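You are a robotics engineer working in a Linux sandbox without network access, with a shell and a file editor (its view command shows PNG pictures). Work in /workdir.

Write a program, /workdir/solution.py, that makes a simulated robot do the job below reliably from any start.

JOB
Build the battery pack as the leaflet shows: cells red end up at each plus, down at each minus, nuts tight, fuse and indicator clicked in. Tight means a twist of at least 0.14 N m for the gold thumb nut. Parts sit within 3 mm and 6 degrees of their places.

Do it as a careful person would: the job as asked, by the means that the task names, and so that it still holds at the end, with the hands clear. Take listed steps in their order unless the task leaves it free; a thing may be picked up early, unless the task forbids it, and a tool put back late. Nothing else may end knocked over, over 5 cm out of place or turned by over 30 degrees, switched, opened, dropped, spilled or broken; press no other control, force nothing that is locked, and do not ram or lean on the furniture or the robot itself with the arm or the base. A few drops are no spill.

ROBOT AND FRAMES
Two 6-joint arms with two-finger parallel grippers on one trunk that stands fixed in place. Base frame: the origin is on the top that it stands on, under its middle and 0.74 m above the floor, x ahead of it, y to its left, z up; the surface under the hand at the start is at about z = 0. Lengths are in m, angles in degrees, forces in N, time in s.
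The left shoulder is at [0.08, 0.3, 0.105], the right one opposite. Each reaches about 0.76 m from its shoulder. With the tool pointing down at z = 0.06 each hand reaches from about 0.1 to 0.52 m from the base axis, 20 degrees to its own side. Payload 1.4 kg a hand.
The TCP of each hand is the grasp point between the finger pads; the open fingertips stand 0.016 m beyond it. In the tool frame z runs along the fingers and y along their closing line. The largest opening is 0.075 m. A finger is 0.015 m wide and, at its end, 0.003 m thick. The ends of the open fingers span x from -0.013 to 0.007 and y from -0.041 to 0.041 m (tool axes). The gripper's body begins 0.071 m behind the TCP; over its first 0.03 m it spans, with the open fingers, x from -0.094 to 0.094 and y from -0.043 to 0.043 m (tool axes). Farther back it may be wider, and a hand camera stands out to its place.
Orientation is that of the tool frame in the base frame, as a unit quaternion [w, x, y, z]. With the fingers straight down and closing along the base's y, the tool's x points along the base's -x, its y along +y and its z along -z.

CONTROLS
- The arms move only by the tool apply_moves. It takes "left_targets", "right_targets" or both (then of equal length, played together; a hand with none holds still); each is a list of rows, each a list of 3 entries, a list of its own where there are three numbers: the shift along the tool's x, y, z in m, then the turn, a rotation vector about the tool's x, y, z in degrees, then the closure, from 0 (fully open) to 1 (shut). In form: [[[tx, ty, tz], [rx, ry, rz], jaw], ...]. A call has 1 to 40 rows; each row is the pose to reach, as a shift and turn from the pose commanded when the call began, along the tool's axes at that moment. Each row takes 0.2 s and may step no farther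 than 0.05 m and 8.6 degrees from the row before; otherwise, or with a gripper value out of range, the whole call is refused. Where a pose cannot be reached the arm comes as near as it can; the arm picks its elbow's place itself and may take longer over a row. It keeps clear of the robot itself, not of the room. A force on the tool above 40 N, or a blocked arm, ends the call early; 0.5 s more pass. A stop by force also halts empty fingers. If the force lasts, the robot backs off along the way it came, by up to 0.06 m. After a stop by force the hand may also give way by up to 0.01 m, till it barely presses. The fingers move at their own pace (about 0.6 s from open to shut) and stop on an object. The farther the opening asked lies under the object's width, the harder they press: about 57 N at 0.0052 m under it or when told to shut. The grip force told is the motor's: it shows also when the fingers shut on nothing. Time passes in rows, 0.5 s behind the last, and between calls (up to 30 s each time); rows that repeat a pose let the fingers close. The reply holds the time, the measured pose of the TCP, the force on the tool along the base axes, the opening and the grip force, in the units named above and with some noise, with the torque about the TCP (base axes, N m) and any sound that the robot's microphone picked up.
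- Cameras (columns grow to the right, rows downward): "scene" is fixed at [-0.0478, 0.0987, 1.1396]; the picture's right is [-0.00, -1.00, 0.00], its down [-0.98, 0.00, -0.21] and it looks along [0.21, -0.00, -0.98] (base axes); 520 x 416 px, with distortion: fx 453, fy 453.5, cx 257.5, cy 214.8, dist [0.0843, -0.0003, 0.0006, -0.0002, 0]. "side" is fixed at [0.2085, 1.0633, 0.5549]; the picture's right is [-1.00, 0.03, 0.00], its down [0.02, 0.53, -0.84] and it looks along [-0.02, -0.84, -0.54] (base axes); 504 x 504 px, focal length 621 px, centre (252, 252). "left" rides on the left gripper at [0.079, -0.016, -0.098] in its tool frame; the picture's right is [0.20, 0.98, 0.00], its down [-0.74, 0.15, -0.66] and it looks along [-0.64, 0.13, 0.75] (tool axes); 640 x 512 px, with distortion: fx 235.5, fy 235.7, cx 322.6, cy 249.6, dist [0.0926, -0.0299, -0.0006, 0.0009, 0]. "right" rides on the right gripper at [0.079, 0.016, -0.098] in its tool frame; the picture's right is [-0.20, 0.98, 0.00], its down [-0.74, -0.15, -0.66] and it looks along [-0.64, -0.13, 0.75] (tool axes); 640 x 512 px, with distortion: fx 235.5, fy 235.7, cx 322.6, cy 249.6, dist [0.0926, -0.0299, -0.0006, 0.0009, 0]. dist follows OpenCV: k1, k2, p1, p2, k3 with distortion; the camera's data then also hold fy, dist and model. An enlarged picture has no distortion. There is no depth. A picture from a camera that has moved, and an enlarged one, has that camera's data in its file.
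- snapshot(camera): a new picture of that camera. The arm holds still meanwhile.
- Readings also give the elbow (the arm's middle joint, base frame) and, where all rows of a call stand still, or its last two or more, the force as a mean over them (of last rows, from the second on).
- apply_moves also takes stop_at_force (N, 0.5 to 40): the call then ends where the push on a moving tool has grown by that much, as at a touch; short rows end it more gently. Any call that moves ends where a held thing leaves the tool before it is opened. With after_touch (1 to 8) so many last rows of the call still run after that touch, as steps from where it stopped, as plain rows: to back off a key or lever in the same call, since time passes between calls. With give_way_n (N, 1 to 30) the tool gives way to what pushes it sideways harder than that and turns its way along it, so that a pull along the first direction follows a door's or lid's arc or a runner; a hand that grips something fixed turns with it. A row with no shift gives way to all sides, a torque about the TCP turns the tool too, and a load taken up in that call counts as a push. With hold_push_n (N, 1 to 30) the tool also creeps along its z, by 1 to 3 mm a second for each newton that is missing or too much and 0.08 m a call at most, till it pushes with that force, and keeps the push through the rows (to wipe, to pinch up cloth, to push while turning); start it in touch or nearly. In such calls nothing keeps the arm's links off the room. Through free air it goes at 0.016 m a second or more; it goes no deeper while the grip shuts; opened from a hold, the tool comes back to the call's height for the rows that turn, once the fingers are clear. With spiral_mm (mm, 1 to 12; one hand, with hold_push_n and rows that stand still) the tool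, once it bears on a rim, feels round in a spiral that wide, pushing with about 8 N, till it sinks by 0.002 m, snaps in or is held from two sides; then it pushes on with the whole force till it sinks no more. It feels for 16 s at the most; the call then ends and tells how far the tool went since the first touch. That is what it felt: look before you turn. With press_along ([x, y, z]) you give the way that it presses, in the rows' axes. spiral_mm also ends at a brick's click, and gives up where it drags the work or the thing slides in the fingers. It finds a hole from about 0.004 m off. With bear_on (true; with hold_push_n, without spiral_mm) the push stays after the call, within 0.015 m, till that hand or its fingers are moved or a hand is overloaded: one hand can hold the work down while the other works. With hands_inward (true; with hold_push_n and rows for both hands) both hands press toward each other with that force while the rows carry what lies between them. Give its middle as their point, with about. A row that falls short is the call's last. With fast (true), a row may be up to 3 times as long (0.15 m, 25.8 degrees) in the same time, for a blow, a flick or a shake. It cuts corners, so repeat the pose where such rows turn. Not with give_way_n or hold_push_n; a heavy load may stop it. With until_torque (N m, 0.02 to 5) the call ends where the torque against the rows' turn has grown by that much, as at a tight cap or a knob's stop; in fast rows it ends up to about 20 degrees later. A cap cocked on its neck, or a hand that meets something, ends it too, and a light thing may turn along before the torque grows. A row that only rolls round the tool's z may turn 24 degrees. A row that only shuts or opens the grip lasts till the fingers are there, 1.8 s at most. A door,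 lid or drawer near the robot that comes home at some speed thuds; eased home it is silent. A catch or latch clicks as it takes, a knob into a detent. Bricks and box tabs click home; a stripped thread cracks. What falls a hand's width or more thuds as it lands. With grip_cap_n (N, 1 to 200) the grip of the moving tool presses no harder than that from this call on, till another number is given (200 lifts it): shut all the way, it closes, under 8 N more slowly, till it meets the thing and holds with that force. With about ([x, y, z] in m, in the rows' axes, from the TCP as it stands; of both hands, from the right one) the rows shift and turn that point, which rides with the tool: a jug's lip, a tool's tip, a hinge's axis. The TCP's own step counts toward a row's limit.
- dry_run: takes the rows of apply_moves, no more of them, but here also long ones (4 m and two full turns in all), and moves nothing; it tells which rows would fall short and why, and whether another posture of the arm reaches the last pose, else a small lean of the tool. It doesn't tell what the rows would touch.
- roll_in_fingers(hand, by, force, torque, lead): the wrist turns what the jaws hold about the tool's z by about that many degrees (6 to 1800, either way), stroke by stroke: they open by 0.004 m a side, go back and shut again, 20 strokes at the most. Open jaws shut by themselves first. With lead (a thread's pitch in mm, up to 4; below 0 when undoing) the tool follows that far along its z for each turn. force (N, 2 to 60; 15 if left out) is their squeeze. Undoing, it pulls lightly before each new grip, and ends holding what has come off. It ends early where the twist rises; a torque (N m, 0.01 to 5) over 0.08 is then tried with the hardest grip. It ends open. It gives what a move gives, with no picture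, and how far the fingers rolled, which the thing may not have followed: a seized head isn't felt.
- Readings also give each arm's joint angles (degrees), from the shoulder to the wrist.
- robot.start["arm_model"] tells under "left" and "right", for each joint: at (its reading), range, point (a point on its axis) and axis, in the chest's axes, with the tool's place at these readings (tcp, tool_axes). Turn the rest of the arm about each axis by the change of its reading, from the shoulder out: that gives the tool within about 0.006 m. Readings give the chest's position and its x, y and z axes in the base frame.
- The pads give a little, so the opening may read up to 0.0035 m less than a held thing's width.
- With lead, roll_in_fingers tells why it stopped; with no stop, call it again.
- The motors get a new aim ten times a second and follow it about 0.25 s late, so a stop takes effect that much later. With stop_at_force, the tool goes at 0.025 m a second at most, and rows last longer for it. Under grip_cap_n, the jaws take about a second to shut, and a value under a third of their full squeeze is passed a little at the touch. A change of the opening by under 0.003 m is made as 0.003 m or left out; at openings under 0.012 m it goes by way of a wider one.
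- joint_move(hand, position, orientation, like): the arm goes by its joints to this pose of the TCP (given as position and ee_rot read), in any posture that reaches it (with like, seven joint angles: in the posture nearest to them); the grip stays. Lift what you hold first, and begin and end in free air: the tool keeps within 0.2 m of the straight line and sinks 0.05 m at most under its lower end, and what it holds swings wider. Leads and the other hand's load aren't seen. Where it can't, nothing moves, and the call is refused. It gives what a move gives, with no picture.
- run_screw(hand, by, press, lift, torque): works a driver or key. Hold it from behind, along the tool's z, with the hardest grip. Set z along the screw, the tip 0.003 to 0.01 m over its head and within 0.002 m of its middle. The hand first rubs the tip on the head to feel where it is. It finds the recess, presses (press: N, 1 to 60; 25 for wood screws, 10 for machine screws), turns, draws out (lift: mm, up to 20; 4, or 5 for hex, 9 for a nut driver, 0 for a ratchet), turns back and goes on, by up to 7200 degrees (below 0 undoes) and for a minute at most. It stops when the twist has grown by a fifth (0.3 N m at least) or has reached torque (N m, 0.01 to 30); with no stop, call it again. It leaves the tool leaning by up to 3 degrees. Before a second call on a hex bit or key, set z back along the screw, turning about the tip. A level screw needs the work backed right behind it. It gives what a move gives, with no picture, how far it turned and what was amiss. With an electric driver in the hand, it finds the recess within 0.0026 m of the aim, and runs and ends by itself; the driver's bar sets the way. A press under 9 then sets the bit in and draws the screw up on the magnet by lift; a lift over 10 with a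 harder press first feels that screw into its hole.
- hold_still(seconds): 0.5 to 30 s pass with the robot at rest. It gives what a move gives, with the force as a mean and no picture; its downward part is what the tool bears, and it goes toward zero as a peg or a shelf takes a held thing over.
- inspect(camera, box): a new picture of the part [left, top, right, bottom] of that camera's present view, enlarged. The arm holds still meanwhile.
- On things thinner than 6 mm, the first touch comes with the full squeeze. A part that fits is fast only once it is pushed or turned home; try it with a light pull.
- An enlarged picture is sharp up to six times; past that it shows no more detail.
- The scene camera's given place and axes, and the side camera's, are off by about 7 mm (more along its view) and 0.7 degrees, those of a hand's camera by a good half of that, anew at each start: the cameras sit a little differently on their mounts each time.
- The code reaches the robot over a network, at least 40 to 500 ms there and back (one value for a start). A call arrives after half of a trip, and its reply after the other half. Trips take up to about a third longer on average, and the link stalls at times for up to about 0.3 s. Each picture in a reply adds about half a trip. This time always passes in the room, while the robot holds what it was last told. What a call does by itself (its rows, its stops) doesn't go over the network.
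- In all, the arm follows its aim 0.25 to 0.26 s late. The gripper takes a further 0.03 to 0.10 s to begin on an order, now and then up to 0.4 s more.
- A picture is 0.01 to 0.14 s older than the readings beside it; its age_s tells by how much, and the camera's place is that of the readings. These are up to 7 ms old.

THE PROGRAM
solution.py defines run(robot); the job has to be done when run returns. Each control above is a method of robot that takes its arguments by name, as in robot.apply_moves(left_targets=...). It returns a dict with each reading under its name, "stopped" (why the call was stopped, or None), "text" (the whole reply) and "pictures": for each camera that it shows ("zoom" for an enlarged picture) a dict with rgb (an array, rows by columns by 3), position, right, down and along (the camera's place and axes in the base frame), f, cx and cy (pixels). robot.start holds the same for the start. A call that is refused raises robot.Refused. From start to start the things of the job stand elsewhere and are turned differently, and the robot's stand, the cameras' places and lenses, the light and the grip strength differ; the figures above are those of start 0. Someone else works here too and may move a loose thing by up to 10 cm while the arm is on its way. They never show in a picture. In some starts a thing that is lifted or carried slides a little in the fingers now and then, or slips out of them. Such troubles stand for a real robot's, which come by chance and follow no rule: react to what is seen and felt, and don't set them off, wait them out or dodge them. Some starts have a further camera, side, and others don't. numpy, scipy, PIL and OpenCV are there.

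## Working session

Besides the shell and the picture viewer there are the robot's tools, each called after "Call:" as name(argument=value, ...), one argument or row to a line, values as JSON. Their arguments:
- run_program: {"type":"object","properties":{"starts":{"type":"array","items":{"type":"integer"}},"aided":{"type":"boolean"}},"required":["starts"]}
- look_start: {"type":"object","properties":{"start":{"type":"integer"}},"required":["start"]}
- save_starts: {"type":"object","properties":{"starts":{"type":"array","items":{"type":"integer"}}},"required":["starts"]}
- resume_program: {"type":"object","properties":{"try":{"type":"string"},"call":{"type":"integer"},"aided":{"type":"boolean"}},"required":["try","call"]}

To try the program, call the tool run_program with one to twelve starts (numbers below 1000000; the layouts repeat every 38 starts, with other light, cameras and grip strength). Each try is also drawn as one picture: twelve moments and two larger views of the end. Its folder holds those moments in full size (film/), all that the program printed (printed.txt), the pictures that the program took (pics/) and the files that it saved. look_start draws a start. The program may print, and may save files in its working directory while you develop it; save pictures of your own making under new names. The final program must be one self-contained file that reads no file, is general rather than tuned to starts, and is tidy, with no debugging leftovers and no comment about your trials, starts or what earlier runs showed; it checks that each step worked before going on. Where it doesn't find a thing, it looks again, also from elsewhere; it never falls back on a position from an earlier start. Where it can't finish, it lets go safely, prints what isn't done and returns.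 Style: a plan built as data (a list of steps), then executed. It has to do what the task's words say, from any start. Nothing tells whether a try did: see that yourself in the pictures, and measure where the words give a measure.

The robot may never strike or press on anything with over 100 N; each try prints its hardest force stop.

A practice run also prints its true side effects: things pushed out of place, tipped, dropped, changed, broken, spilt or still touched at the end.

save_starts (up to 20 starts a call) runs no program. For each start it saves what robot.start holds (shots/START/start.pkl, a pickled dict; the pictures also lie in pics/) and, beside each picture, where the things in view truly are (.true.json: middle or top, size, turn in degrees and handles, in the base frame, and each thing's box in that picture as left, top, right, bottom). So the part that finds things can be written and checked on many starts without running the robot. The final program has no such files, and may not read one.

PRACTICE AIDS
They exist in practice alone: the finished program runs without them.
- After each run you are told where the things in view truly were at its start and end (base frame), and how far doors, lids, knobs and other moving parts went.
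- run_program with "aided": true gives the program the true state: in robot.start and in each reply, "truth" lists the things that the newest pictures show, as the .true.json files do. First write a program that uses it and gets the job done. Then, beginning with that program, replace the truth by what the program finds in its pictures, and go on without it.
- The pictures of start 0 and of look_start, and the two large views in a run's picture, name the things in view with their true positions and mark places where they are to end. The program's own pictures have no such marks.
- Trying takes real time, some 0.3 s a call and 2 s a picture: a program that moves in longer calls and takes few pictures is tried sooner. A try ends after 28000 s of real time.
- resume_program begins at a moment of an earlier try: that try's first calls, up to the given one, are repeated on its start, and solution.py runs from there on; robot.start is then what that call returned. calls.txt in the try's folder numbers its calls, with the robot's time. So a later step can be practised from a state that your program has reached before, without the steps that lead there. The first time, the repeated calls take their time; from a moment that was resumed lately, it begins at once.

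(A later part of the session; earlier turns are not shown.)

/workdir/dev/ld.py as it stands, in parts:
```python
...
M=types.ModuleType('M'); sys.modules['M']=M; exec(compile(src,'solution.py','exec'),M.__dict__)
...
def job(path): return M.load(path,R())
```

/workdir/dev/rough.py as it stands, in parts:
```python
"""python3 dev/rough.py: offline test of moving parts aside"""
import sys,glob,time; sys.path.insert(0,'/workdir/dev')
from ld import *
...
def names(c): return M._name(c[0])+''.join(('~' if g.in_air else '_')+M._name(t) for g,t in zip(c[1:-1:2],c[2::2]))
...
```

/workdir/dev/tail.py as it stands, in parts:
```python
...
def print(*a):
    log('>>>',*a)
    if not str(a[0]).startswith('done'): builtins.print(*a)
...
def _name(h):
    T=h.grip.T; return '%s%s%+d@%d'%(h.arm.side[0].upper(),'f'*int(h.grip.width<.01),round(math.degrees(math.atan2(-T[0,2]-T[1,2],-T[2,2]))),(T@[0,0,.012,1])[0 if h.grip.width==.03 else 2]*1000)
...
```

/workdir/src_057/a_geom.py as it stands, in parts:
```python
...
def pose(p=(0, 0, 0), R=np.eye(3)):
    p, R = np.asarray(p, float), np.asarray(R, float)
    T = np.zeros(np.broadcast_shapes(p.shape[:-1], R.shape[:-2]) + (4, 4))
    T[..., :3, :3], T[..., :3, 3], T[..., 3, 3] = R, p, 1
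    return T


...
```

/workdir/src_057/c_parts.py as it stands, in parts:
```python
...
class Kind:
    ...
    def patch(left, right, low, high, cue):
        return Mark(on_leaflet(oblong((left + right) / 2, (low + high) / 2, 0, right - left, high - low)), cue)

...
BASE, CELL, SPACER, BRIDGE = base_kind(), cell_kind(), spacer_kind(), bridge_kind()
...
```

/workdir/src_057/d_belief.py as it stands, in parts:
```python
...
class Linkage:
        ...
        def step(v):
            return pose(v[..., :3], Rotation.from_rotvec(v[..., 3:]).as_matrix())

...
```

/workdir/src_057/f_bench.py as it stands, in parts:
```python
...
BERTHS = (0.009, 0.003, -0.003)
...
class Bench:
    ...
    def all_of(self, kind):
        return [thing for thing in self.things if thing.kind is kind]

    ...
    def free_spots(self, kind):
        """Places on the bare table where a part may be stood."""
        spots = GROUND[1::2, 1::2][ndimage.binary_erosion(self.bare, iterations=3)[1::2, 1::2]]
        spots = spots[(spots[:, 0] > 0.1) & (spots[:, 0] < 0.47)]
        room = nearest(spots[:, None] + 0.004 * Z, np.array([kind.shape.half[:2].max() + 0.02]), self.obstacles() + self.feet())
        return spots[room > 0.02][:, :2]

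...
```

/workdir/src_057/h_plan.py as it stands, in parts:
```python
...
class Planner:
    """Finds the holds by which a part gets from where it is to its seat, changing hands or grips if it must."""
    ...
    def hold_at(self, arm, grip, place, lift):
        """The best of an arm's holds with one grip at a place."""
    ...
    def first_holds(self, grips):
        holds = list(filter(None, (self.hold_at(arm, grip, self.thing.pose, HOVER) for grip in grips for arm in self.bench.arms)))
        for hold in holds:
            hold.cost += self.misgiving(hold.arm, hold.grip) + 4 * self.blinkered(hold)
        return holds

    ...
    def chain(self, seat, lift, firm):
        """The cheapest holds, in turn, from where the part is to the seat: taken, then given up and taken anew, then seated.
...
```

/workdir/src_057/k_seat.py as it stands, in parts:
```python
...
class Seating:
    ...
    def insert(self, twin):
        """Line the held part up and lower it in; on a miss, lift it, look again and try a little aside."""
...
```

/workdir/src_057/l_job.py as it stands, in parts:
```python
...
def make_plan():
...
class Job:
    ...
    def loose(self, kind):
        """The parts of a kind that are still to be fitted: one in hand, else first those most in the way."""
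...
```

```bash
cd /workdir; sed -n 1,190p src/c_parts.py | sed -n 14,135p; cat > /tmp/p155.py <<'E'
import sys,glob,time; sys.path.insert(0,'/workdir/dev')
from rough import *
for f in ['/workdir/runs/057_start155/s7_362.pkl','/workdir/runs/057_start182/s7_370.pkl']:
    j=job(f); patch(j); b=j.bench; step=make_plan()[7]
    for t in b.things:
        if not t.step: print(t.kind.name,(t.pose[:3,3]*1000).round(), round(math.degrees(math.atan2(t.pose[1,0],t.pose[0,0]))))
    th=j.loose(step.kind)[0]
    seat=b.all_of(BASE)[0].pose@step.seat
    print([ (a.side,a.chain.foot) for a in b.arms])
    for b.berth in BERTHS:
        p=Planner(b,th)
        st=p.first_holds(th.kind.grips)
        print('berth',b.berth,'starts',[(M._name(h),round(h.cost,1)) for h in st])
        en=[p.hold_at(a,g,seat,step.clear) for a in b.arms for g in th.kind.grips]
        print('ends',[(M._name(h),round(h.cost,1)) for h in en if h])
        sp=b.free_spots(th.kind); print(len(sp),'spots', (sp*100).round().astype(int).tolist()[:200])
        t=time.time()
        try: c=p.chain(seat,step.clear,False); print(names(c),p.total,p.tried,time.time()-t)
        except Trouble as e: print(e,p.tried,time.time()-t)
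E
OMP_NUM_THREADS=1 python3 /tmp/p155.py
```

```text
def at(x, y, z, R=np.eye(3)):
    return pose(np.array([x, y, z]) * MM, R)


def plus_sign(x, y, z, length, width):
    a, b = length / 2, width / 2
    return [[x + i, y + j, z] for i, j in ((a, b), (b, b), (b, a), (-b, a), (-b, b), (-a, b),
                                           (-a, -b), (-b, -b), (-b, -a), (b, -a), (b, -b), (a, -b))]


class Grip:
    """A way to hold a part: the tool's pose in the part's frame, and the width between the pads.

    A rough grip isn't square to the part, and serves only to move it to another spot."""

    def __init__(self, T, width, depth, cost=0.0, rough=False):
        self.T, self.width, self.depth, self.cost, self.rough = T, width, depth, cost, rough


def pinch(point, yaw, tilt, width, cost=0.0, depth=8.0):
    """The grip at a point of a part, with the fingertips so deep beyond it."""
    return Grip(at(*point, rot(Z, yaw) @ rot(Y, tilt) @ DOWN) @ at(0, 0, depth - 16), width * MM, depth * MM, cost)


class Kind:
    """A sort of thing: its shape, the turns that leave it the same, how it can be held and lie, and be taken if on edge."""

    def __init__(self, name, shape, same_after=360, grips=(), lying=((X, 0),), edge_grips=()):
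        self.name, self.shape, self.grips, self.edge_grips = name, shape, list(grips), list(edge_grips)
        self.round = same_after < 90
        self.twins = spin(Z, np.arange(0, 360, same_after))
        self.skin = np.vstack([solid.skin(0.006) for solid in shape.solids]) if grips else None
        self.rests = []
        for axis, deg in lying:
            R = rot(axis, deg)
            self.rests.append(pose(-np.r_[(R @ shape.middle)[:2], (shape.corners @ R[2]).min()], R))


def base_kind():
    solids = [block(0, 0, 2.1, PLATE_TOP - 0.1, 196, 68, "dark", 5, 0.7),
              block(0, 0, PLATE_TOP, POCKET_RIM, 139.8, 27.7, "any"),
              block(-88, -22, PLATE_TOP, 17.8, 15.7, 15.7, "red", 1.5, 0.5)]
    for x in STUDS:
        solids += [turned(x, 0, [(PLATE_TOP, 6), (POST_TOP, 6)], "gold", 6),
                   turned(x, 0, [(POST_TOP, 3), (STUD_TOP - 2, 3), (STUD_TOP, 1.9)], "any", 16)]
    mouths = [ring(x, 0, POCKET_RIM, 10.6) for x in POCKETS]
    marks = [Mark(mouth, "dark") for mouth in mouths]
    marks += [Mark(ring(x, 0, PLATE_TOP + 0.1, 5), "bright", mouth) for x, mouth in zip(POCKETS, mouths)]
    marks += [Mark(plus_sign(x, -24, PLATE_TOP, 12.4, 3.15), "red") for x in POCKETS[::2]]
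    marks += [Mark(oblong(x, -24, PLATE_TOP, 12.4, 3.2), "bright") for x in POCKETS[1::2]]
    return Kind("base", Shape(solids, marks + [Mark(ring(-88, -22, 17.9, 3.5), "bright")]))


def cell_kind():
    shape = Shape([turned(0, 0, [(0, 8.2), (0.8, 9), (52, 9)], "teal", 32),
                   turned(0, 0, [(52, 9.03), (64.2, 9.03), (CELL_LENGTH, 8.2)], "red", 32)],
                  [Mark(ring(0, 0, CELL_LENGTH, 3.95), "any"), Mark(ring(0, 0, 0, 7.15)[::-1], "any")])
    grips = [pinch((0, 0, z), 0, axial + tilt, 18, abs(tilt) / 30)
             for z, axial in ((57.5, 0), (7.5, 180)) for tilt in (0, 15, -15, 30, -30, 45, -45)]
    grips += [pinch((0, 0, 32.5), 0, tilt, 18, 0.5 + abs(abs(tilt) - 90) / 60)
              for tilt in (90, -90, 60, -60, 120, -120)]
    return Kind("cell", shape, 15, grips, [(X, 0), (X, 180), (X, 90)])


def bar_grips(yaws):
    return [pinch((x, 0, 5.5), yaw, tilt, 30, abs(x) / 50 + abs(90 - abs(90 - abs(tilt))) / 30,
                  4.0 - 2.5 * abs(math.sin(math.radians(tilt))))
            for x in (0, -25, 25, -45, 45, -72, 72) for yaw in yaws for tilt in (0, 15, -15, 30, -30, 45, -45, 60, 180, 150, -150)]


def edge_grips(sides, thickness):
    for side, x, yaw, tilt in itertools.product(sides, (0, -45, 45, -72, 72), (0, 180), (0, 30, -30, 45, -45, 60)):
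        grip = pinch((x, 0, 7), yaw, tilt, thickness, abs(x) / 50 + abs(tilt) / 30, 7 - abs(tilt) / 15)
        grip.T = at(0, 0, thickness / 2, rot(X, side)) @ grip.T
        yield grip


def spacer_kind():
    holes = [(x, 9.85) for x in POCKETS] + [(x, 3.9) for x in STUDS]
    marks = [Mark(ring(x, 0, 0, r), "hole", ring(x, 0, 7.3, r)) for x, r in holes]
    return Kind("spacer", Shape([block(0, 0, 0, 8, 184, 30, "yellow", 4.2, 0.5)], marks), 180, bar_grips([0]),
                [(X, 0), (X, 90)], edge_grips([90], 8))


def bridge_kind():
    top = BRIDGE_HEIGHT
    solids = [block(0, 0, 0, top, 184, 30, "any", 4, 0.4), block(-64, 0, 0, top + 0.1, 15.7, 30.1, "red")]
    marks = [Mark(ring(x, 0, top - 0.8, 3.6), "dark") for x in STUDS]
    marks += [Mark(oblong(FUSE_X + dx, 0, top - 0.8, 6.4, 2.1), "dark") for dx in (-6, 6)]
    marks += [Mark(oblong(INDICATOR_X, 5, top - 0.8, 12.4, 5.3), "dark")]
    return Kind("bridge", Shape(solids, marks), 360, bar_grips([0, 180]),
                [(X, 0), (X, 180), (X, 90), (X, -90)], edge_grips([90, -90], top))


def nut_kind():
    shape = Shape([turned(0, 0, [(4.5, 10.26), (13, 10.26)], "gold"), turned(0, 0, [(0, 6.5), (4.5, 6.5)], "gold")],
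                  [Mark(ring(0, 0, 13, 4.0), "any")] + [Mark(ring(0, 0, 0, r)[::-1], "any") for r in (6.3, 3.3)])
    grips = [pinch((0, 0, 8.5), 0, axial + tilt, 20.8, abs(tilt) / 15, 5 - abs(tilt) / 15)
             for axial in (0, 180) for tilt in (0, 10, -10, 20, -20, 30, -30, 45, -45)]
    grips += [pinch((0, 0, 8.5), 0, tilt, 20.8, 4, 2) for tilt in (65, -65, 90, -90, 115, -115)]
    return Kind("nut", shape, 15, grips, [(X, 0), (X, 180), (X, 90), (X, 50)])


def fuse_kind():
    solids = [block(0, 0, FUSE_PINS, 21.5, 23.8, 8.4, "orange"), block(0, 0, 21.5, 24, 25.6, 9.5, "orange")]
    solids += [Solid(np.vstack([oblong(x, 0, FUSE_PINS, 5, 1.8), oblong(x, 0, 0.8, 5, 1.8), oblong(x, 0, 0, 3.4, 0.9)]),
                     "any") for x in (-6, 6)]
    grips = [pinch((-1, 0, 20), 0, tilt, 9.2, abs(tilt) / 30, 4.2) for tilt in (0, 10, -10, 20, -20, 30, -30)]
    grips += [pinch((0, 0, 15 if abs(tilt) < 75 else 13), 90, tilt, 24.5, 1 + min(abs(tilt + 20), abs(abs(tilt) - 90)) / 45,
                    6 if abs(tilt) < 30 else 0)
              for size in (0, 20, 40, 47, 55, 62, 70, 80, 90, 100, 112, 125) for tilt in sorted({size, -size})]
    grips += [pinch((0, 0, 15), 0, tilt, 8.8, 4, 0) for tilt in (90, -90, 180)]
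    return Kind("fuse", Shape(solids), 180, grips, [(X, 88), (Y, 90), (X, 180)])


def indicator_kind():
    plug = Solid(np.vstack([oblong(0, 5, INDICATOR_PLUG, 12, 4.9), oblong(0, 5, 0.8, 12, 4.9), oblong(0, 5, 0, 11, 4)]), "dark")
    solids = [block(0, 0, INDICATOR_PLUG + 0.2, 20, 36, 21.9, "blue", 2, 0.6), plug]
    marks = [Mark(oblong(0, 2.2, 20.2, 30, 13), "glass"), Mark(ring(12, -7.4, 20.6, 2.0), "bright")]
    grips = [pinch((0, 0, 14), yaw, tilt, 36, abs(90 - abs(90 - abs(tilt))) / 30, 5 - 3 * abs(math.sin(math.radians(tilt))))
leaflet [504. 541.  24.] -98
base [308. 447.   0.] -29
bridge [394. 745.  16.] -84
cell tray [359. 264.  -0.] 101
indicator [111. 596.  -1.] -108
fuse [134. 675.   4.] 108
fuse holder [263. 670.   0.] 90
nut [231. 120.  -0.] 0
nut [230. 324.   0.] 0
rest [360. 741.  -0.] -84
[('left', array([0.06, 0.3 , 0.  ])), ('right', array([ 0.06, -0.3 ,  0.  ]))]
berth 0.009 starts [('L+30@0', np.float64(1.2)), ('L+45@1', np.float64(1.6)), ('L+45@-23', np.float64(2.1)), ('L+30@25', np.float64(1.6)), ('L+45@26', np.float64(2.1)), ('L+45@-43', np.float64(3.3)), ('L+30@45', np.float64(5.7)), ('L+45@46', np.float64(5.4)), ('L+45@-70', np.float64(6.8)), ('L+15@72', np.float64(2.7)), ('L+30@72', np.float64(2.6)), ('L+45@73', np.float64(3.1))]
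ends [('L+0@0', np.float64(0.2)), ('L+15@0', np.float64(1.0)), ('L-15@0', np.float64(0.2)), ('L-30@0', np.float64(0.2)), ('L-45@-1', np.float64(0.2)), ('L+0@0', np.float64(0.4)), ('L-15@0', np.float64(0.2)), ('L-30@0', np.float64(0.2)), ('L-45@-1', np.float64(1.1)), ('L+0@-25', np.float64(0.2)), ('L+15@-24', np.float64(0.5)), ('L-15@-25', np.float64(0.2)), ('L-30@-25', np.float64(0.2)), ('L-45@-26', np.float64(0.2)), ('L+0@-25', np.float64(0.3)), ('L-15@-25', np.float64(0.2)), ('L+15@-24', np.float64(2.3)), ('L-30@-25', np.float64(0.2)), ('L-45@-26', np.float64(0.2)), ('L-60@-26', np.float64(0.4)), ('L+0@25', np.float64(0.2)), ('L+15@25', np.float64(1.8)), ('L-15@24', np.float64(0.2)), ('L-30@24', np.float64(0.2)), ('L-45@23', np.float64(0.2)), ('L+0@25', np.float64(2.1)), ('L-15@24', np.float64(0.3)), ('L-30@24', np.float64(0.2)), ('L+0@-45', np.float64(0.2)), ('L+15@-44', np.float64(0.3)), ('L-15@-45', np.float64(0.2)), ('L-30@-45', np.float64(0.2)), ('L-45@-46', np.float64(0.2)), ('L+0@-45', np.float64(0.3)), ('L-15@-45', np.float64(0.2)), ('L+15@-44', np.float64(0.7)), ('L-30@-45', np.float64(0.2)), ('L-45@-46', np.float64(0.2)), ('L-60@-46', np.float64(0.2)), ('L+0@45', np.float64(0.2)), ('L-15@44', np.float64(0.2)), ('L-30@44', np.float64(0.1)), ('L-45@43', np.float64(3.5)), ('L-15@44', np.float64(0.5)), ('L-30@44', np.float64(1.4)), ('L+0@-72', np.float64(0.2)), ('L+15@-71', np.float64(0.2)), ('L-15@-72', np.float64(0.2)), ('L+30@-71', np.float64(2.0)), ('L-30@-72', np.float64(0.2)), ('L-45@-73', np.float64(0.3)), ('L+0@-72', np.float64(0.2)), ('L-15@-72', np.float64(0.2)), ('L+15@-71', np.float64(0.4)), ('L-30@-72', np.float64(0.2)), ('L-45@-73', np.float64(0.2)), ('L-60@-73', np.float64(0.2)), ('L+0@72', np.float64(0.2)), ('L-15@71', np.float64(0.1)), ('L-30@71',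 np.float64(0.1)), ('L-45@70', np.float64(4.1)), ('L-30@71', np.float64(0.5))]
29 spots [[11, 83], [11, 85], [13, 83], [13, 85], [13, 87], [15, 83], [15, 85], [15, 87], [15, 89], [17, 83], [17, 85], [17, 87], [17, 89], [17, 91], [17, 93], [19, 89], [19, 91], [19, 93], [19, 95], [21, 91], [21, 93], [21, 95], [23, 93], [23, 95], [25, 93], [25, 95], [27, 93], [27, 95], [29, 95]]
no way was found to bring the bridge to its seat 1500 15.067751169204712
berth 0.003 starts [('L+30@0', np.float64(1.2)), ('L+45@1', np.float64(1.6)), ('L+45@-23', np.float64(2.1)), ('L+30@25', np.float64(1.6)), ('L+45@26', np.float64(2.1)), ('L+45@-43', np.float64(3.3)), ('L+30@45', np.float64(5.7)), ('L+45@46', np.float64(5.4)), ('L+45@-70', np.float64(6.8)), ('L+15@72', np.float64(2.7)), ('L+30@72', np.float64(2.6)), ('L+45@73', np.float64(3.1))]
ends [('L+0@0', np.float64(0.2)), ('L+15@0', np.float64(1.0)), ('L-15@0', np.float64(0.2)), ('L-30@0', np.float64(0.2)), ('L-45@-1', np.float64(0.2)), ('L+0@0', np.float64(0.4)), ('L-15@0', np.float64(0.2)), ('L-30@0', np.float64(0.2)), ('L-45@-1', np.float64(1.1)), ('L+0@-25', np.float64(0.2)), ('L+15@-24', np.float64(0.5)), ('L-15@-25', np.float64(0.2)), ('L-30@-25', np.float64(0.2)), ('L-45@-26', np.float64(0.2)), ('L+0@-25', np.float64(0.3)), ('L-15@-25', np.float64(0.2)), ('L+15@-24', np.float64(2.3)), ('L-30@-25', np.float64(0.2)), ('L-45@-26', np.float64(0.2)), ('L-60@-26', np.float64(0.4)), ('L+0@25', np.float64(0.2)), ('L+15@25', np.float64(1.8)), ('L-15@24', np.float64(0.2)), ('L-30@24', np.float64(0.2)), ('L-45@23', np.float64(0.2)), ('L+0@25', np.float64(2.1)), ('L-15@24', np.float64(0.3)), ('L-30@24', np.float64(0.2)), ('L+0@-45', np.float64(0.2)), ('L+15@-44', np.float64(0.3)), ('L-15@-45', np.float64(0.2)), ('L-30@-45', np.float64(0.2)), ('L-45@-46',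 np.float64(0.2)), ('L+0@-45', np.float64(0.3)), ('L-15@-45', np.float64(0.2)), ('L+15@-44', np.float64(0.7)), ('L-30@-45', np.float64(0.2)), ('L-45@-46', np.float64(0.2)), ('L-60@-46', np.float64(0.2)), ('L+0@45', np.float64(0.2)), ('L-15@44', np.float64(0.2)), ('L-30@44', np.float64(0.1)), ('L-45@43', np.float64(3.5)), ('L-15@44', np.float64(0.5)), ('L-30@44', np.float64(1.4)), ('L+0@-72', np.float64(0.2)), ('L+15@-71', np.float64(0.2)), ('L-15@-72', np.float64(0.2)), ('L+30@-71', np.float64(2.0)), ('L-30@-72', np.float64(0.2)), ('L-45@-73', np.float64(0.3)), ('L+0@-72', np.float64(0.2)), ('L-15@-72', np.float64(0.2)), ('L+15@-71', np.float64(0.4)), ('L-30@-72', np.float64(0.2)), ('L-45@-73', np.float64(0.2)), ('L-60@-73', np.float64(0.2)), ('L+0@72', np.float64(0.2)), ('L-15@71', np.float64(0.1)), ('L-30@71', np.float64(0.1)), ('L-45@70', np.float64(4.1)), ('L-30@71', np.float64(0.5))]
29 spots [[11, 83], [11, 85], [13, 83], [13, 85], [13, 87], [15, 83], [15, 85], [15, 87], [15, 89], [17, 83], [17, 85], [17, 87], [17, 89], [17, 91], [17, 93], [19, 89], [19, 91], [19, 93], [19, 95], [21, 91], [21, 93], [21, 95], [23, 93], [23, 95], [25, 93], [25, 95], [27, 93], [27, 95], [29, 95]]
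no way was found to bring the bridge to its seat 1500 14.179160833358765
berth -0.003 starts [('L+30@0', np.float64(1.2)), ('L+45@1', np.float64(1.6)), ('L+45@-23', np.float64(2.1)), ('L+30@25', np.float64(1.6)), ('L+45@26', np.float64(2.1)), ('L+45@-43', np.float64(3.3)), ('L+30@45', np.float64(5.7)), ('L+45@46', np.float64(5.4)), ('L+45@-70', np.float64(6.8)), ('L+15@72', np.float64(2.7)), ('L+30@72', np.float64(2.6)), ('L+45@73', np.float64(3.1))]
ends [('L+0@0', np.float64(0.2)), ('L+15@0', np.float64(1.0)), ('L-15@0', np.float64(0.2)), ('L-30@0', np.float64(0.2)), ('L-45@-1', np.float64(0.2)), ('L+0@0', np.float64(0.4)), ('L-15@0', np.float64(0.2)), ('L-30@0', np.float64(0.2)), ('L-45@-1', np.float64(1.1)), ('L+0@-25', np.float64(0.2)), ('L+15@-24', np.float64(0.5)), ('L-15@-25', np.float64(0.2)), ('L-30@-25', np.float64(0.2)), ('L-45@-26', np.float64(0.2)), ('L+0@-25', np.float64(0.3)), ('L-15@-25', np.float64(0.2)), ('L+15@-24', np.float64(2.3)), ('L-30@-25', np.float64(0.2)), ('L-45@-26', np.float64(0.2)), ('L-60@-26', np.float64(0.4)), ('L+0@25', np.float64(0.2)), ('L+15@25', np.float64(1.8)), ('L-15@24', np.float64(0.2)), ('L-30@24', np.float64(0.2)), ('L-45@23', np.float64(0.2)), ('L+0@25', np.float64(2.1)), ('L-15@24', np.float64(0.3)), ('L-30@24', np.float64(0.2)), ('L+0@-45', np.float64(0.2)), ('L+15@-44', np.float64(0.3)), ('L-15@-45', np.float64(0.2)), ('L-30@-45', np.float64(0.2)), ('L-45@-46', np.float64(0.2)), ('L+0@-45', np.float64(0.3)), ('L-15@-45', np.float64(0.2)), ('L+15@-44', np.float64(0.7)), ('L-30@-45', np.float64(0.2)), ('L-45@-46', np.float64(0.2)), ('L-60@-46', np.float64(0.2)), ('L+0@45', np.float64(0.2)), ('L-15@44', np.float64(0.2)), ('L-30@44', np.float64(0.1)), ('L-45@43', np.float64(3.5)), ('L-15@44', np.float64(0.5)), ('L-30@44', np.float64(1.4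)), ('L+0@-72', np.float64(0.2)), ('L+15@-71', np.float64(0.2)), ('L-15@-72', np.float64(0.2)), ('L+30@-71', np.float64(2.0)), ('L-30@-72', np.float64(0.2)), ('L-45@-73', np.float64(0.3)), ('L+0@-72', np.float64(0.2)), ('L-15@-72', np.float64(0.2)), ('L+15@-71', np.float64(0.4)), ('L-30@-72', np.float64(0.2)), ('L-45@-73', np.float64(0.2)), ('L-60@-73', np.float64(0.2)), ('L+0@72', np.float64(0.2)), ('L-15@71', np.float64(0.1)), ('L-30@71', np.float64(0.1)), ('L-45@70', np.float64(4.1)), ('L-30@71', np.float64(0.5))]
29 spots [[11, 83], [11, 85], [13, 83], [13, 85], [13, 87], [15, 83], [15, 85], [15, 87], [15, 89], [17, 83], [17, 85], [17, 87], [17, 89], [17, 91], [17, 93], [19, 89], [19, 91], [19, 93], [19, 95], [21, 91], [21, 93], [21, 95], [23, 93], [23, 95], [25, 93], [25, 95], [27, 93], [27, 95], [29, 95]]
no way was found to bring the bridge to its seat 1500 12.651374340057373
leaflet [501. 664.   6.] -92
base [318. 633.  -0.] 4
bridge [398. 849.  16.] -83
cell tray [391. 285.  -0.] 94
indicator [111. 619.  -1.] 131
fuse [194. 812.   4.] -81
fuse holder [242. 775.  -0.] 90
nut [353. 401.  -0.] 0
nut [180. 395.   0.] 0
rest [363. 844.  -0.] -83
[('left', array([0.06, 0.3 , 0.  ])), ('right', array([ 0.06, -0.3 ,  0.  ]))]
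berth 0.009 starts [('L+45@73', np.float64(3.5))]
ends [('L-15@0', np.float64(0.2)), ('L-30@0', np.float64(0.1)), ('L-45@-1', np.float64(0.1)), ('L-15@-25', np.float64(0.2)), ('L-30@-25', np.float64(0.1)), ('L-45@-26', np.float64(0.1)), ('L-15@24', np.float64(0.2)), ('L-30@24', np.float64(0.1)), ('L-45@23', np.float64(0.1)), ('L-15@-45', np.float64(0.2)), ('L-30@-45', np.float64(0.1)), ('L-45@-46', np.float64(0.1)), ('L-45@-46', np.float64(2.0)), ('L-15@44', np.float64(0.3)), ('L-30@44', np.float64(0.1)), ('L-45@43', np.float64(2.2)), ('L+0@-72', np.float64(1.0)), ('L-15@-72', np.float64(0.2)), ('L-30@-72', np.float64(0.1)), ('L-45@-73', np.float64(0.1)), ('L-30@-72', np.float64(0.8)), ('L-45@-73', np.float64(0.3)), ('L-60@-73', np.float64(0.3)), ('L-30@71', np.float64(0.1)), ('L-45@70', np.float64(3.8))]
1 spots [[23, 15]]
L+45@73_L-15@44 18.805966807066365 885 22.628869771957397
berth 0.003 starts [('L+45@73', np.float64(3.5))]
ends [('L-15@0', np.float64(0.2)), ('L-30@0', np.float64(0.1)), ('L-45@-1', np.float64(0.1)), ('L-15@-25', np.float64(0.2)), ('L-30@-25', np.float64(0.1)), ('L-45@-26', np.float64(0.1)), ('L-15@24', np.float64(0.2)), ('L-30@24', np.float64(0.1)), ('L-45@23', np.float64(0.1)), ('L-15@-45', np.float64(0.2)), ('L-30@-45', np.float64(0.1)), ('L-45@-46', np.float64(0.1)), ('L-45@-46', np.float64(2.0)), ('L-15@44', np.float64(0.3)), ('L-30@44', np.float64(0.1)), ('L-45@43', np.float64(2.2)), ('L+0@-72', np.float64(1.0)), ('L-15@-72', np.float64(0.2)), ('L-30@-72', np.float64(0.1)), ('L-45@-73', np.float64(0.1)), ('L-30@-72', np.float64(0.8)), ('L-45@-73', np.float64(0.3)), ('L-60@-73', np.float64(0.3)), ('L-30@71', np.float64(0.1)), ('L-45@70', np.float64(3.8))]
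1 spots [[23, 15]]
L+45@73_L-15@44 18.50733128564652 725 21.611576795578003
berth -0.003 starts [('L+45@73', np.float64(3.5))]
ends [('L-15@0', np.float64(0.2)), ('L-30@0', np.float64(0.1)), ('L-45@-1', np.float64(0.1)), ('L-15@-25', np.float64(0.2)), ('L-30@-25', np.float64(0.1)), ('L-45@-26', np.float64(0.1)), ('L-15@24', np.float64(0.2)), ('L-30@24', np.float64(0.1)), ('L-45@23', np.float64(0.1)), ('L-15@-45', np.float64(0.2)), ('L-30@-45', np.float64(0.1)), ('L-45@-46', np.float64(0.1)), ('L-45@-46', np.float64(2.0)), ('L-15@44', np.float64(0.3)), ('L-30@44', np.float64(0.1)), ('L-45@43', np.float64(2.2)), ('L+0@-72', np.float64(1.0)), ('L-15@-72', np.float64(0.2)), ('L-30@-72', np.float64(0.1)), ('L-45@-73', np.float64(0.1)), ('L-30@-72', np.float64(0.8)), ('L-45@-73', np.float64(0.3)), ('L-60@-73', np.float64(0.3)), ('L-30@71', np.float64(0.1)), ('L-45@70', np.float64(3.8))]
1 spots [[23, 15]]
L+45@73_L-15@44 18.50733128564652 723 20.897432565689087
```

```bash
cd /workdir; cat src/e_arm.py | sed -n 1,171p; grep -n "free_spots" src/*.py; ls runs/05[5-7]_*/s7_*.pkl | wc -l
```

```text
import contextlib
import re

from d_belief import *

# -------------------------------------------------------------------- arms

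ROW_SHIFT, ROW_TURN, ROWS_PER_CALL = 0.045, 8.2, 40
BAR = 7
LINK_RADII = [0.042, 0.036, 0.034]
STIFFNESS = np.array([80, 80, 80, 10, 10, 10])


class Trouble(Exception):
    """A step did not go as it should."""


class Slipped(Trouble):
    """What the fingers held has left them."""


class Arm(Linkage):
    limbs_at = limbs_shape = None

    def __init__(self, robot, belief, side):
        start = robot.start
        super().__init__(belief, Chain(start["arm_model"][side], np.array(start["chest position"])))
        self.robot, self.side = robot, side
        self.camera = Body(belief, CAMERA_MOUNTS[side], spread_of(4.0, 0.45), self)
        self.held, self.grip = None, None
        self.trim = np.zeros(6)
        self.barred, self.heard = [], ""
        self.read(start)
        self.aim, self.aim_known = self.chain.tool(self.q), False
        self.jaw = float(np.clip(1 - self.width / FULL_OPENING, 0, 1))

    def read(self, reply):
        w, x, y, z = reply[self.side + "_ee_rot"]
        T = pose(reply[self.side + "_position"], Rotation.from_quat([x, y, z, w]).as_matrix())
        self.moved_to(self.chain.solve(T))
        self.width = reply[self.side + "_gripper_width"]
        self.force = np.array(reply[self.side + "_force"], float)
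        self.torque = np.array(reply[self.side + "_torque"], float)
        self.reply, self.heard = reply, str(reply.get("heard") or self.heard)

    @property
    def opening(self):
        return int(round(self.width / MM))

    def grip_now(self):
        """The grip on the held part, as it was last seen."""
        return Grip(inv(self.held.T), self.grip.width, self.grip.depth, self.grip.cost, self.grip.rough)

    def limbs(self):
        """The upper arm, forearm and wrist as a shape in the base frame."""
        if self.limbs_at is not self.q:
            joints = self.posture(self.q)[0]
            ball = np.vstack([ring(0, 0, 0, 1, 6), ring(0, 0, 0.8, 0.6, 3), ring(0, 0, -0.8, 0.6, 3, 60)])
            self.limbs_at, self.limbs_shape = self.q, Shape(
                Solid(np.vstack([a + r * ball, b + r * ball]) / MM, "none") for a, b, r in zip(joints, joints[1:], LINK_RADII))
        return self.limbs_shape

    def rows(self, aims):
        back = inv(self.aim)
        return [[D[:3, 3].tolist(), np.degrees(vec_of(D[:3, :3])).tolist(), self.jaw] for D in (back @ T for T in aims)]

    def spaced(self, aims, stretch):
        """The aims, with more between any that are farther apart than a row may step."""
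        spaced = [self.aim]
        for aim in aims:
            far, turn = gap(spaced[-1], aim)
            count = int(max(far / 0.049, turn / 8.5) / stretch) + 1
            spaced += [blend(spaced[-1], aim, k / count) for k in range(1, count)] + [aim]
        return spaced[1:]

    def in_one_call(self, aims):
        """How many of the aims one call can take."""
        count = 1
        while count < min(len(aims), ROWS_PER_CALL) and gap(self.aim, aims[count])[1] < 150:
            count += 1
        return count

    def follow(self, aims, **options):
        """Command the motors through poses, one a row."""
        aims = self.spaced(aims, 3 if options.get("fast") else 1)
        while aims:
            count = self.in_one_call(aims)
            reply = self.robot.apply_moves(**{self.side + "_targets": self.rows(aims[:count])}, **options)
            self.read(reply)
            self.aim, aims = aims[count - 1], aims[count:]
            short = [text for key, text in reply.items() if "out of reach" in key]
            if short:
                self.barred.append(self.q)
            if reply["stopped"] or short:
                self.aim, self.aim_known = self.chain.tool(self.q + self.trim * bool(short)), False
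                why = reply["stopped"] or short[0]
                raise (Slipped if "left the tool" in why else Trouble)(f"the {self.side} arm was stopped: {why}")

    def rehearse(self, aims):
        """What the robot says to the aims, without moving."""
        return self.robot.dry_run(**{self.side + "_targets": self.rows(aims)})["text"]

    def balks_at(self, aims):
        """The readings, away from here, at which the robot would fall short of the aims."""
        short = re.search(r"short: row ([\d, ]+)", self.rehearse(aims))
        readings = [self.chain.solve(aims[int(row) - 1]) for row in re.findall(r"\d+", short.group(1) if short else "")]
        return [q for q in readings if np.abs(q - self.q).max() > BAR]

    def take_aim(self):
        """In free air: make sure of the pose that the motors aim at, if the robot lets the arm go there."""
        if not self.aim_known:
            limits = self.chain.limits
            T = self.chain.tool(np.clip(self.q, limits[:, 0] + 1, limits[:, 1] - 1))
            x, y, z, w = Rotation.from_matrix(T[:3, :3]).as_quat()
            with contextlib.suppress(self.robot.Refused):
                self.read(self.robot.joint_move(hand=self.side, position=T[:3, 3].tolist(), orientation=[w, x, y, z],
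                                                like=self.reply[self.side + "_joint angles"]))
                self.aim, self.aim_known, self.trim = T, True, np.zeros(6)

    def aim_for(self, T, push=0):
        """The pose to command for the tool to come to T, and to push down there with so many newtons."""
        q, limits = self.readings_for(T), self.chain.limits
        if push:
            q = q + self.lean(q, np.zeros(3), push)
        return self.chain.tool(np.clip(q + self.trim, limits[:, 0] + 0.3, limits[:, 1] - 0.3))

    def line(self, aim, step):
        far, turn = gap(self.aim, aim)
        count = max(math.ceil(far / step), math.ceil(turn / min(ROW_TURN, 400 * step + 1)), 1)
        return [blend(self.aim, aim, (k + 1) / count) for k in range(count)]

    def glide(self, T, step=0.012):
        """Move the tool straight to the true pose T, by that step a row."""
        self.follow(self.line(self.aim_for(T), step))

    def miss(self, T, points):
        """How far points that ride with the tool are from where they would be at T, mostly sideways."""
        return float(np.linalg.norm((carry(self.pose, points) - carry(T, points)) * [1, 1, 0.6], axis=1).max())

    def settle(self, T, points=((0, 0, 0.01),), within=0.0005, tries=5):
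        """Lean on the joints' friction till the tool is at T."""
        for _ in range(tries):
            if self.miss(T, points) < within:
                break
            self.trim = np.clip(self.trim + 0.8 * (self.readings_for(T) - self.q), -2.5, 2.5)
            self.glide(T)
        return self.miss(T, points)

    def steer(self, here, T):
        """Go on to T, making up for how far the tool is from where it should be now."""
        self.trim = np.clip(self.trim + 0.7 * (self.readings_for(here) - self.q), -2.5, 2.5)
        self.glide(T, 0.003)

    def lean(self, q, point, force):
        """How far beyond the readings q the soft joints must aim for a point of the tool to press straight down with a force."""
        places = self.chain.tool(np.vstack([q, q + 1e-3 * np.eye(6)]))[:, :3] @ np.r_[point, 1]
        return np.degrees((places[1:] - places[0]) / math.radians(1e-3) @ (-force * Z) / STIFFNESS)

    def pressing(self, T, point, force):
        return self.chain.tool(self.readings_for(T) + self.lean(self.q, point, force))

    def bear_down(self, T, point, force):
        aim = self.pressing(T, point, force)
        self.follow(self.line(aim, 0.004) + [aim])

    def set_jaws(self, opening, **options):
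        self.jaw = float(np.clip(1 - opening / FULL_OPENING, 0, 1))
        self.follow([self.aim], **options)

    def rest(self, seconds=0.5):
        self.read(self.robot.hold_still(seconds=seconds))
src/f_bench.py:156:    def free_spots(self, kind):
src/h_plan.py:116:                places = np.array([flat(x, y, 0, yaw) @ rest for x, y in self.bench.free_spots(self.kind) for yaw in yaws])
src/h_plan.py:200:        kind, held, spots = self.kind, inv(grip.T), self.bench.free_spots(self.kind)
35
```

```bash
cd /workdir; cat src/k_seat.py
```

```text
from j_work import *

# ------------------------------------------- seating, pressing and screwing

PITCH = 0.001
RISING_TWIST, TIGHT_TWIST = 0.11, 0.22
TURNED_ALONG = 2
PRESSES = (6, 10, 13, 16, 19, 22, 25, 28, 31)
RUNNING_GRIP, STEADYING_PUSH = 15, 10
NEARLY_DOWN, DOWN_AT_MOST = 0.0015, 0.0024


class Seating:
    """One part on its way into its seat."""

    def __init__(self, hands, step, thing, arm):
        self.hands, self.bench, self.step, self.thing, self.arm = hands, hands.bench, step, thing, arm
        self.on = self.bench.all_of(step.on)[0]
        self.seat = step.seat
        self.seer = arm
        corners = thing.shape.corners
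        self.bottom = corners[(corners @ step.seat[2, :3]).argsort()[:24]]
        for each in self.bench.arms:
            each.heard = ""

    @property
    def clicked(self):
        return self.step.firm and bool(re.search("snap|click", self.arm.heard)) and "pop" not in self.arm.heard

    def tool(self, height):
        return raised(self.on.pose @ self.seat, height) @ inv(self.thing.T)

    def height(self):
        return (inv(self.on.pose) @ self.thing.pose)[2, 3] - self.seat[2, 3]

    def astray(self, wander=np.zeros(3)):
        """How far the part's foot is to the side of its way in."""
        miss = carry(self.thing.pose, self.bottom) - carry(self.on.pose @ self.seat, self.bottom) - wander
        return np.linalg.norm(miss[:, :2], axis=1).max()

    def doubt(self):
        """How unsure it is where the part's foot is, seen from above."""
        frame = self.on.frame().inverse() @ self.thing.frame()
        A = frame.T[:2, :3] @ adjoint(pose(-self.bottom.mean(0)))[:3]
        return math.sqrt(np.linalg.eigvalsh(A @ self.bench.belief.spread(frame) @ A.T)[-1])

    def look(self, arm, wide=False, untouched=False):
        """Measure the part and the pack in one picture."""
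        pack = [thing for thing in self.bench.pack() if thing is not self.thing]
        points = corners_of([self.thing])
        points = corners_of(pack + [self.thing]) if wide else box_round(np.vstack([points, points - self.height() * Z]), 0.025)
        part, *found = self.hands.look(arm, [self.thing] + pack, points, [self.thing] * untouched)
        large = [state for thing, state in zip(pack, found) if thing.shape.radius > LARGE]
        if wide and large[0] == MISSING and SEEN not in large:
            self.bench.lose(pack[0])
            raise Trouble("the base is not where it was")
        return part

    def hemmed_in(self):
        """Whether the other arm stands where this one has to go, to press the part home or to leave it."""
        home = self.arm.pressing(self.tool(-0.005), self.thing.T[:3, 3], PRESSES[-3 if self.step.firm else 0])
        return "other arm" in self.arm.rehearse([home, self.arm.aim_for(self.tool(0.035))])

    def look_from_aside(self):
        """Find the other hand's camera a place from which it sees the part."""
        other, places = self.bench.other(self.arm), [self.arm.camera.pose[:3, 3]]
        while self.seer is self.arm and len(places) < 3 and self.hands.visit(other, [self.thing, self.on], places):
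            places.append(other.camera.pose[:3, 3])
            self.look(other, wide=True, untouched=True)
            if (self.look(other, untouched=True) == SEEN or len(places) == 3) and not self.hemmed_in():
                self.seer = other
        if self.seer is self.arm:
            self.hands.park(other)

    def line_up(self, twin):
        """Bring the part over its seat, and measure both."""
        arm, clear = self.arm, self.step.clear
        self.seat = self.step.seat @ twin
        self.hands.park(self.bench.other(arm))
        self.hands.go(arm, self.tool(clear))
        self.thing.bound_for = self.step
        self.hands.check_held(arm)
        self.look(arm, wide=True)
        if self.thing.shape.radius > LARGE:
            arm.glide(self.tool(clear + 0.004) @ pose((0, 0.035 * np.sign(arm.camera.T[1, 3]), 0)), 0.01)
            self.look(arm, wide=True)
        if arm.chain.room(arm.readings_for(np.array([self.tool(clear), self.tool(0)]))).min() < 0.3:
            raise Moved(f"the {self.thing.kind.name} has shifted in the fingers")
        arm.glide(self.tool(clear), 0.006)
        arm.settle(self.tool(clear), carry(self.thing.T, self.bottom), within=0.001, tries=3)

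    def enter(self, wander):
        """Creep down to the seat's mouth and on, steering sideways; True if the part goes in."""
        arm, mouth = self.arm, self.step.mouth
        aim = self.height()
        for _ in range(16):
            above = self.height() - mouth
            if above < -0.002 or aim < mouth - 0.008:
                break
            aim -= 0.0006 if 0.0005 < above < 0.004 and self.astray(wander) > self.step.play else 0.003
            arm.steer(shifted(self.tool(self.height()), wander), shifted(self.tool(aim), wander))
            self.note("creep", self.height(), self.astray())
        return self.height() < mouth - 0.0015

    def lower(self):
        """Let the part down as far as it goes freely."""
        step = self.step
        for beyond in (0.004, 0.009):
            if self.height() > step.let_go + 0.001:
                self.arm.glide(self.tool(step.let_go - beyond), 0.003)
                self.note("down", self.height(), self.astray())

    def goes_in(self, wander):
        """Try the seat once. A push fit that has found the mouth is pressed, since only that shows whether it goes in."""
        step = self.step
        if self.enter(wander):
            self.lower()
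        elif step.firm:
            self.arm.bear_down(self.tool(self.height() - 0.001), self.thing.T[:3, 3], 5)
        self.look(self.seer)
        self.note("seen", self.height(), self.astray())
        if step.firm and not self.clicked and self.height() < step.mouth - 0.0002:
            height = self.height()
            self.press(lambda sunk: self.tool(height - sunk), self.thing.T[:3, 3])
            if not self.clicked and self.look(self.seer) == MISSING:
                raise Trouble(f"the {self.thing.kind.name} has turned in the fingers")
            self.note("firm", self.height(), self.astray())
        return self.clicked or self.height() < step.let_go + step.spare

    def insert(self, twin):
        """Line the held part up and lower it in; on a miss, lift it, look again and try a little aside."""
        arm, step = self.arm, self.step
        self.line_up(twin)
        over, wander = min(step.mouth + 0.008, step.clear), np.zeros(3)
        try:
            for attempt in range(8):
                arm.glide(self.tool(over), 0.005)
                arm.settle(self.tool(over), carry(self.thing.T, self.bottom), within=0.0008, tries=2)
                self.hands.check_grip(arm)
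                self.look(arm)
                self.note("doubt", self.height(), self.doubt())
                if attempt >= 2 or self.doubt() > step.play / 2:
                    self.look_from_aside()
                if self.goes_in(wander):
                    return
                wander = np.r_[self.bench.rng.normal(0, 0.0002 * attempt, 2), 0]
            raise Trouble(f"the {self.thing.kind.name} does not go in")
        except Trouble:
            if arm.held and self.clicked:
                return
            if arm.held:
                self.bench.misgivings.append((arm, arm.grip_now()))
                arm.glide(raised(arm.pose, step.clear - self.height()), 0.005)
            raise

    def press(self, tool, point):
        """Press harder and harder till the click is heard; tool(sunk) is the tool's pose for the part so far down."""
        arm, start, extra = self.arm, self.arm.pose[2, 3], 0.0
        arm.trim = np.zeros(6)
        with contextlib.suppress(Trouble):
            for force in PRESSES:
                arm.bear_down(tool(start - arm.pose[2, 3] + 0.001), point, force + extra)
                extra = float(np.clip(extra + 0.6 * (force - arm.force[2]), -4, 4))
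                self.note("press", start - arm.pose[2, 3], force / 1000)
                if self.clicked or start - arm.pose[2, 3] > 0.009:
                    break
            arm.bear_down(tool(start - arm.pose[2, 3]), point, 0)

    def press_on_top(self):
        """Press the part home with the shut fingertips."""
        bench, thing = self.bench, self.thing
        options = []
        for arm, yaw, tilt in itertools.product(bench.arms, range(0, 360, 45), (0, 15, -15, 30, -30, 45, -45)):
            tip = np.array([1.0 if tilt == 0 else 6.5 if tilt < 0 else -4.5, 0, 16.4]) * MM
            tool = thing.pose @ pose((0, 0, thing.shape.corners[:, 2].max()), rot(Z, yaw) @ rot(Y, tilt) @ DOWN) @ pose(-tip)
            q = arm.readings_for(np.array([raised(tool, -0.005), raised(tool, 0.02)]))
            if arm.chain.room(q).min() > JOINT_ROOM:
                pressing = q[:1] + arm.lean(q[0], tip, 24)
                cost = strain(arm.chain.room(q).min()) + crowding(bench.room(arm, q, 0, bench.obstacles([thing])).min())
                cost += 8 * (min(arm.chain.room(pressing)[0], bench.self_room(arm, pressing, hand_skin(arm.side, 0)[0])[0]) < 0)
                options.append((cost + abs(tilt) / 15, arm, inv(thing.pose) @ tool, tip))
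        cost, arm, touch, tip = min(options, key=lambda option: option[0], default=(np.inf,) * 4)
        if np.isinf(cost):
            raise Trouble(f"no hand can press on the {thing.kind.name}")
        self.arm = self.seer = arm
        self.hands.park(bench.other(arm))
        self.hands.go(arm, raised(thing.pose @ touch, 0.02), 0.03)
        self.look(arm)
        arm.set_jaws(0)
        tool = thing.pose @ touch
        arm.glide(raised(tool, 0.005), 0.004)
        arm.settle(raised(tool, 0.005), [tip], within=0.0008, tries=3)
        arm.glide(raised(tool, -0.002), 0.002)
        height = arm.pose[2, 3] - tool[2, 3]
        self.press(lambda sunk: raised(tool, height - sunk), tip)
        arm.glide(raised(arm.pose, 0.025), 0.006)
        arm.set_jaws(0.04)
        self.expect(0 if self.clicked else self.height())

    def expect(self, height):
        aside = 0.15 if self.thing.kind is NUT else 0.4
        spread = spread_of((aside, aside, 0.5 if self.clicked else 1.0), (0.4, 0.4, 0.01 if self.thing.kind.round else 0.3))
        self.thing.reset(raised(self.seat, height), spread, self.on)
        self.thing.step = self.step

    def leave(self, height=0.0):
        """Let the part go and rise clear of it."""
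        self.hands.release(self.arm, self.on)
        self.expect(height)
        self.arm.glide(raised(self.arm.pose, 0.028), 0.006)

    def confirm(self):
        """Make sure that the part is to be seen at its seat."""
        found = self.look(self.seer)
        for arm in (self.arm, self.bench.other(self.arm)):
            if found != SEEN and self.hands.visit(arm, [self.thing]):
                found = self.look(arm)
        if found == MISSING:
            self.bench.lose(self.thing)
            raise Trouble(f"the {self.thing.kind.name} is not in its seat")
        self.note("home", self.height(), self.astray())


class Screwing:
    """Turns a nut on its stud, stroke by stroke."""

    def __init__(self, hands, nut):
        self.hands, self.bench, self.nut = hands, hands.bench, nut
        self.arm = self.grasp = self.first = self.last = None
        self.twists, self.tight, self.push = [], False, 0

    def height(self):
        return self.nut.T[2, 3] - self.nut.step.seat[2, 3]

    def sweep(self, arm, grasp):
        """The angles between which an arm can turn the nut with a grasp, the greater first."""
        angles = np.arange(-360, 360, 6.0)
        q = arm.readings_for(raised(self.nut.pose @ spin(Z, angles) @ grasp, np.array([0, 0.025])[:, None, None]))
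        free = (arm.chain.room(q).min(0) > 3) & np.r_[True, np.abs(np.diff(q[0], axis=0)).max(1) < 30]
        if free.any():
            free[free] = self.bench.room(arm, q[0][free], 36, self.bench.obstacles([self.nut])) > 0.0005
        labels, count = ndimage.label(free)
        runs = [angles[labels == k + 1] for k in range(count)]
        return [(run[-1], run[0]) for run in runs]

    def turn(self, start, end, rise, step=16, push=0, **options):
        """Swing the tool round the stud, so far above the grasp; gives the angle reached, less if the fingers slip off."""
        angles = np.linspace(start, end, math.ceil(abs(end - start) / step) + 1)[1:]
        try:
            self.arm.follow([self.arm.aim_for(self.tool(a, rise), push) for a in angles], **options)
        except Slipped:
            return min(np.linspace(start, end, 60)[:-1], key=lambda a: gap(self.tool(a, rise), self.arm.pose)[1])
        return end

    def tool(self, turned_to, rise):
        return raised(self.nut.pose @ spin(Z, turned_to) @ self.grasp, rise)

    def catch_thread(self, arm, grasp):
        """With the grip that set the nut on, turn it back a little and then on."""
        self.arm, self.grasp = arm, grasp
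        for first, last in self.sweep(arm, grasp):
            if last <= 0 <= first:
                arm.trim = np.zeros(6)
                if self.turn(0, first, -0.004, fast=True) == first:
                    self.turn(first, last, -0.004, fast=True)

    def come_to(self):
        """Choose the hand and the grasp with the longest stroke, and set the open fingers round the nut."""
        grasps = [(raised(grip.T, 0.0015), grip.cost) for grip in NUT.grips if grip.T[2, 2] < -0.6]
        options = [((first - last) * (1 - 0.12 * cost), arm, grasp, first, last) for arm in self.bench.arms
                   for grasp, cost in grasps for first, last in self.sweep(arm, grasp)]
        merit, self.arm, self.grasp, self.first, self.last = max(options, key=lambda option: option[0], default=(0,) * 5)
        if merit < 20:
            raise Trouble("no hand can turn the nut")
        self.hands.park(self.bench.other(self.arm))
        self.hands.go(self.arm, self.tool(self.first, 0.025), 0.036)
        found = self.look(0.04, must_show=True)
        self.come_level(self.first, 0.016, 0.0015)
        if self.look(0.01)[-1] == found[-1] == MISSING:
            self.bench.lose(self.nut)
            raise Trouble("the nut is not on its stud")

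    def look(self, margin, must_show=False):
        things = [self.nut.parent] + self.bench.all_of(BRIDGE) + [self.nut]
        found = self.hands.look(self.arm, things, box_round(corners_of([self.nut]), margin))
        if SEEN not in found[1:] and (must_show or found.count(MISSING) > 1):
            self.bench.lose(self.nut.parent)
            raise Trouble("the pack is not where it was")
        return found

    def look_at_pack(self):
        """Look while allowing that the pack has turned along."""
        A = adjoint(self.nut.T)
        self.nut.parent.loosen(A @ spread_of((1, 1, 0.01), (0.01, 0.01, 1.5)) @ A.T)
        self.hands.look(self.arm, [self.nut.parent] + self.bench.all_of(BRIDGE), box_round(corners_of([self.nut]), 0.02))

    def wrench(self, end):
        """Turn on by steps, shorter as the twist rises, till the nut is tight; gives the angle reached.

        A pack that turns along is pushed down from then on, and proves the nut tight only if it turns even so."""
        arm, twists, start = self.arm, self.twists, self.nut.parent.pose
        at = to = self.first
        dragged = False
        while at == to > end and not (self.tight or dragged):
            to = max(at - (4 if max(twists[-3:], default=RISING_TWIST) >= RISING_TWIST else 12), end)
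            at = self.turn(at, to, 0 if self.push else -0.003, 8, self.push)
            twists.append(arm.torque @ arm.pose[:3, 2] / arm.pose[2, 2])
            self.look_at_pack()
            dragged = gap(start, self.nut.parent.pose)[1] > TURNED_ALONG
            self.tight = (len(twists) >= 9 and min(twists[-5::2]) > TIGHT_TWIST
                          or dragged and self.push > 0 and max(twists[-3:]) > TIGHT_TWIST)
        if dragged:
            self.push = STEADYING_PUSH
        return at

    def come_level(self, at, rise, within):
        self.arm.glide(self.tool(at, rise), 0.005)
        self.arm.settle(self.tool(at, rise), within=within, tries=2)

    def stroke(self, most, tighten):
        """Grip, turn by so many degrees at most, let go and swing back well over the bridge, looking from both ends."""
        arm, end = self.arm, max(self.last, self.first - most)
        self.come_level(self.first, 0, 0.001)
        arm.set_jaws(0, grip_cap_n=200 if tighten else RUNNING_GRIP)
        if abs(arm.width - NUT.grips[0].width) > 0.004:
            raise Trouble(f"the fingers shut to {in_mm(arm.width)} mm on the nut")
        trim, arm.trim = arm.trim, np.zeros(6)
        at = self.wrench(end) if tighten else self.turn(self.first, end, -0.003, fast=True)
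        self.nut.T = raised(self.nut.T, -min(PITCH * (self.first - at) / 360, self.height()))
        self.nut.loosen(spread_of((0.02, 0.02, 0.15), (0.05, 0.05, 0.01)))
        arm.trim = trim
        arm.glide(self.tool(at, 0))
        arm.set_jaws(0.036)
        self.look(0.02 if tighten else 0.008)
        self.come_level(at, 0.004, 0.002)
        self.turn(at, self.first, 0.004, 22, fast=True)
        self.look(0.02 if tighten else 0.008)
        self.note(self.first - at, self.twists)

    def run_down(self):
        """Turn the nut lightly till it is nearly down, or sinks no more."""
        self.come_to()
        heights, span = [self.height()], math.ceil(600 / (self.first - self.last))
        while heights[-1] > NEARLY_DOWN + 0.0002 and not (len(heights) > span and heights[-1 - span] - heights[-1] < 0.0003):
            self.stroke((heights[-1] - NEARLY_DOWN) / PITCH * 360, tighten=False)
            heights.append(self.height())
        self.rise()
        if heights[-1] > DOWN_AT_MOST:
            raise Trouble("the nut does not run down")

    def tighten(self):
        """Give the nut up to two thirds of a turn with the full grip; True if it has come tight and is down."""
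        self.come_to()
        self.twists, self.tight = [], False
        for done in np.arange(0, 200, self.first - self.last):
            if not self.tight:
                self.stroke(240 - done, tighten=True)
        self.rise()
        return self.tight and self.height() < DOWN_AT_MOST

    def rise(self):
        self.arm.glide(raised(self.arm.pose, 0.025), 0.006)

    def note(self, *_):
        pass


Seating.note = Screwing.note
```

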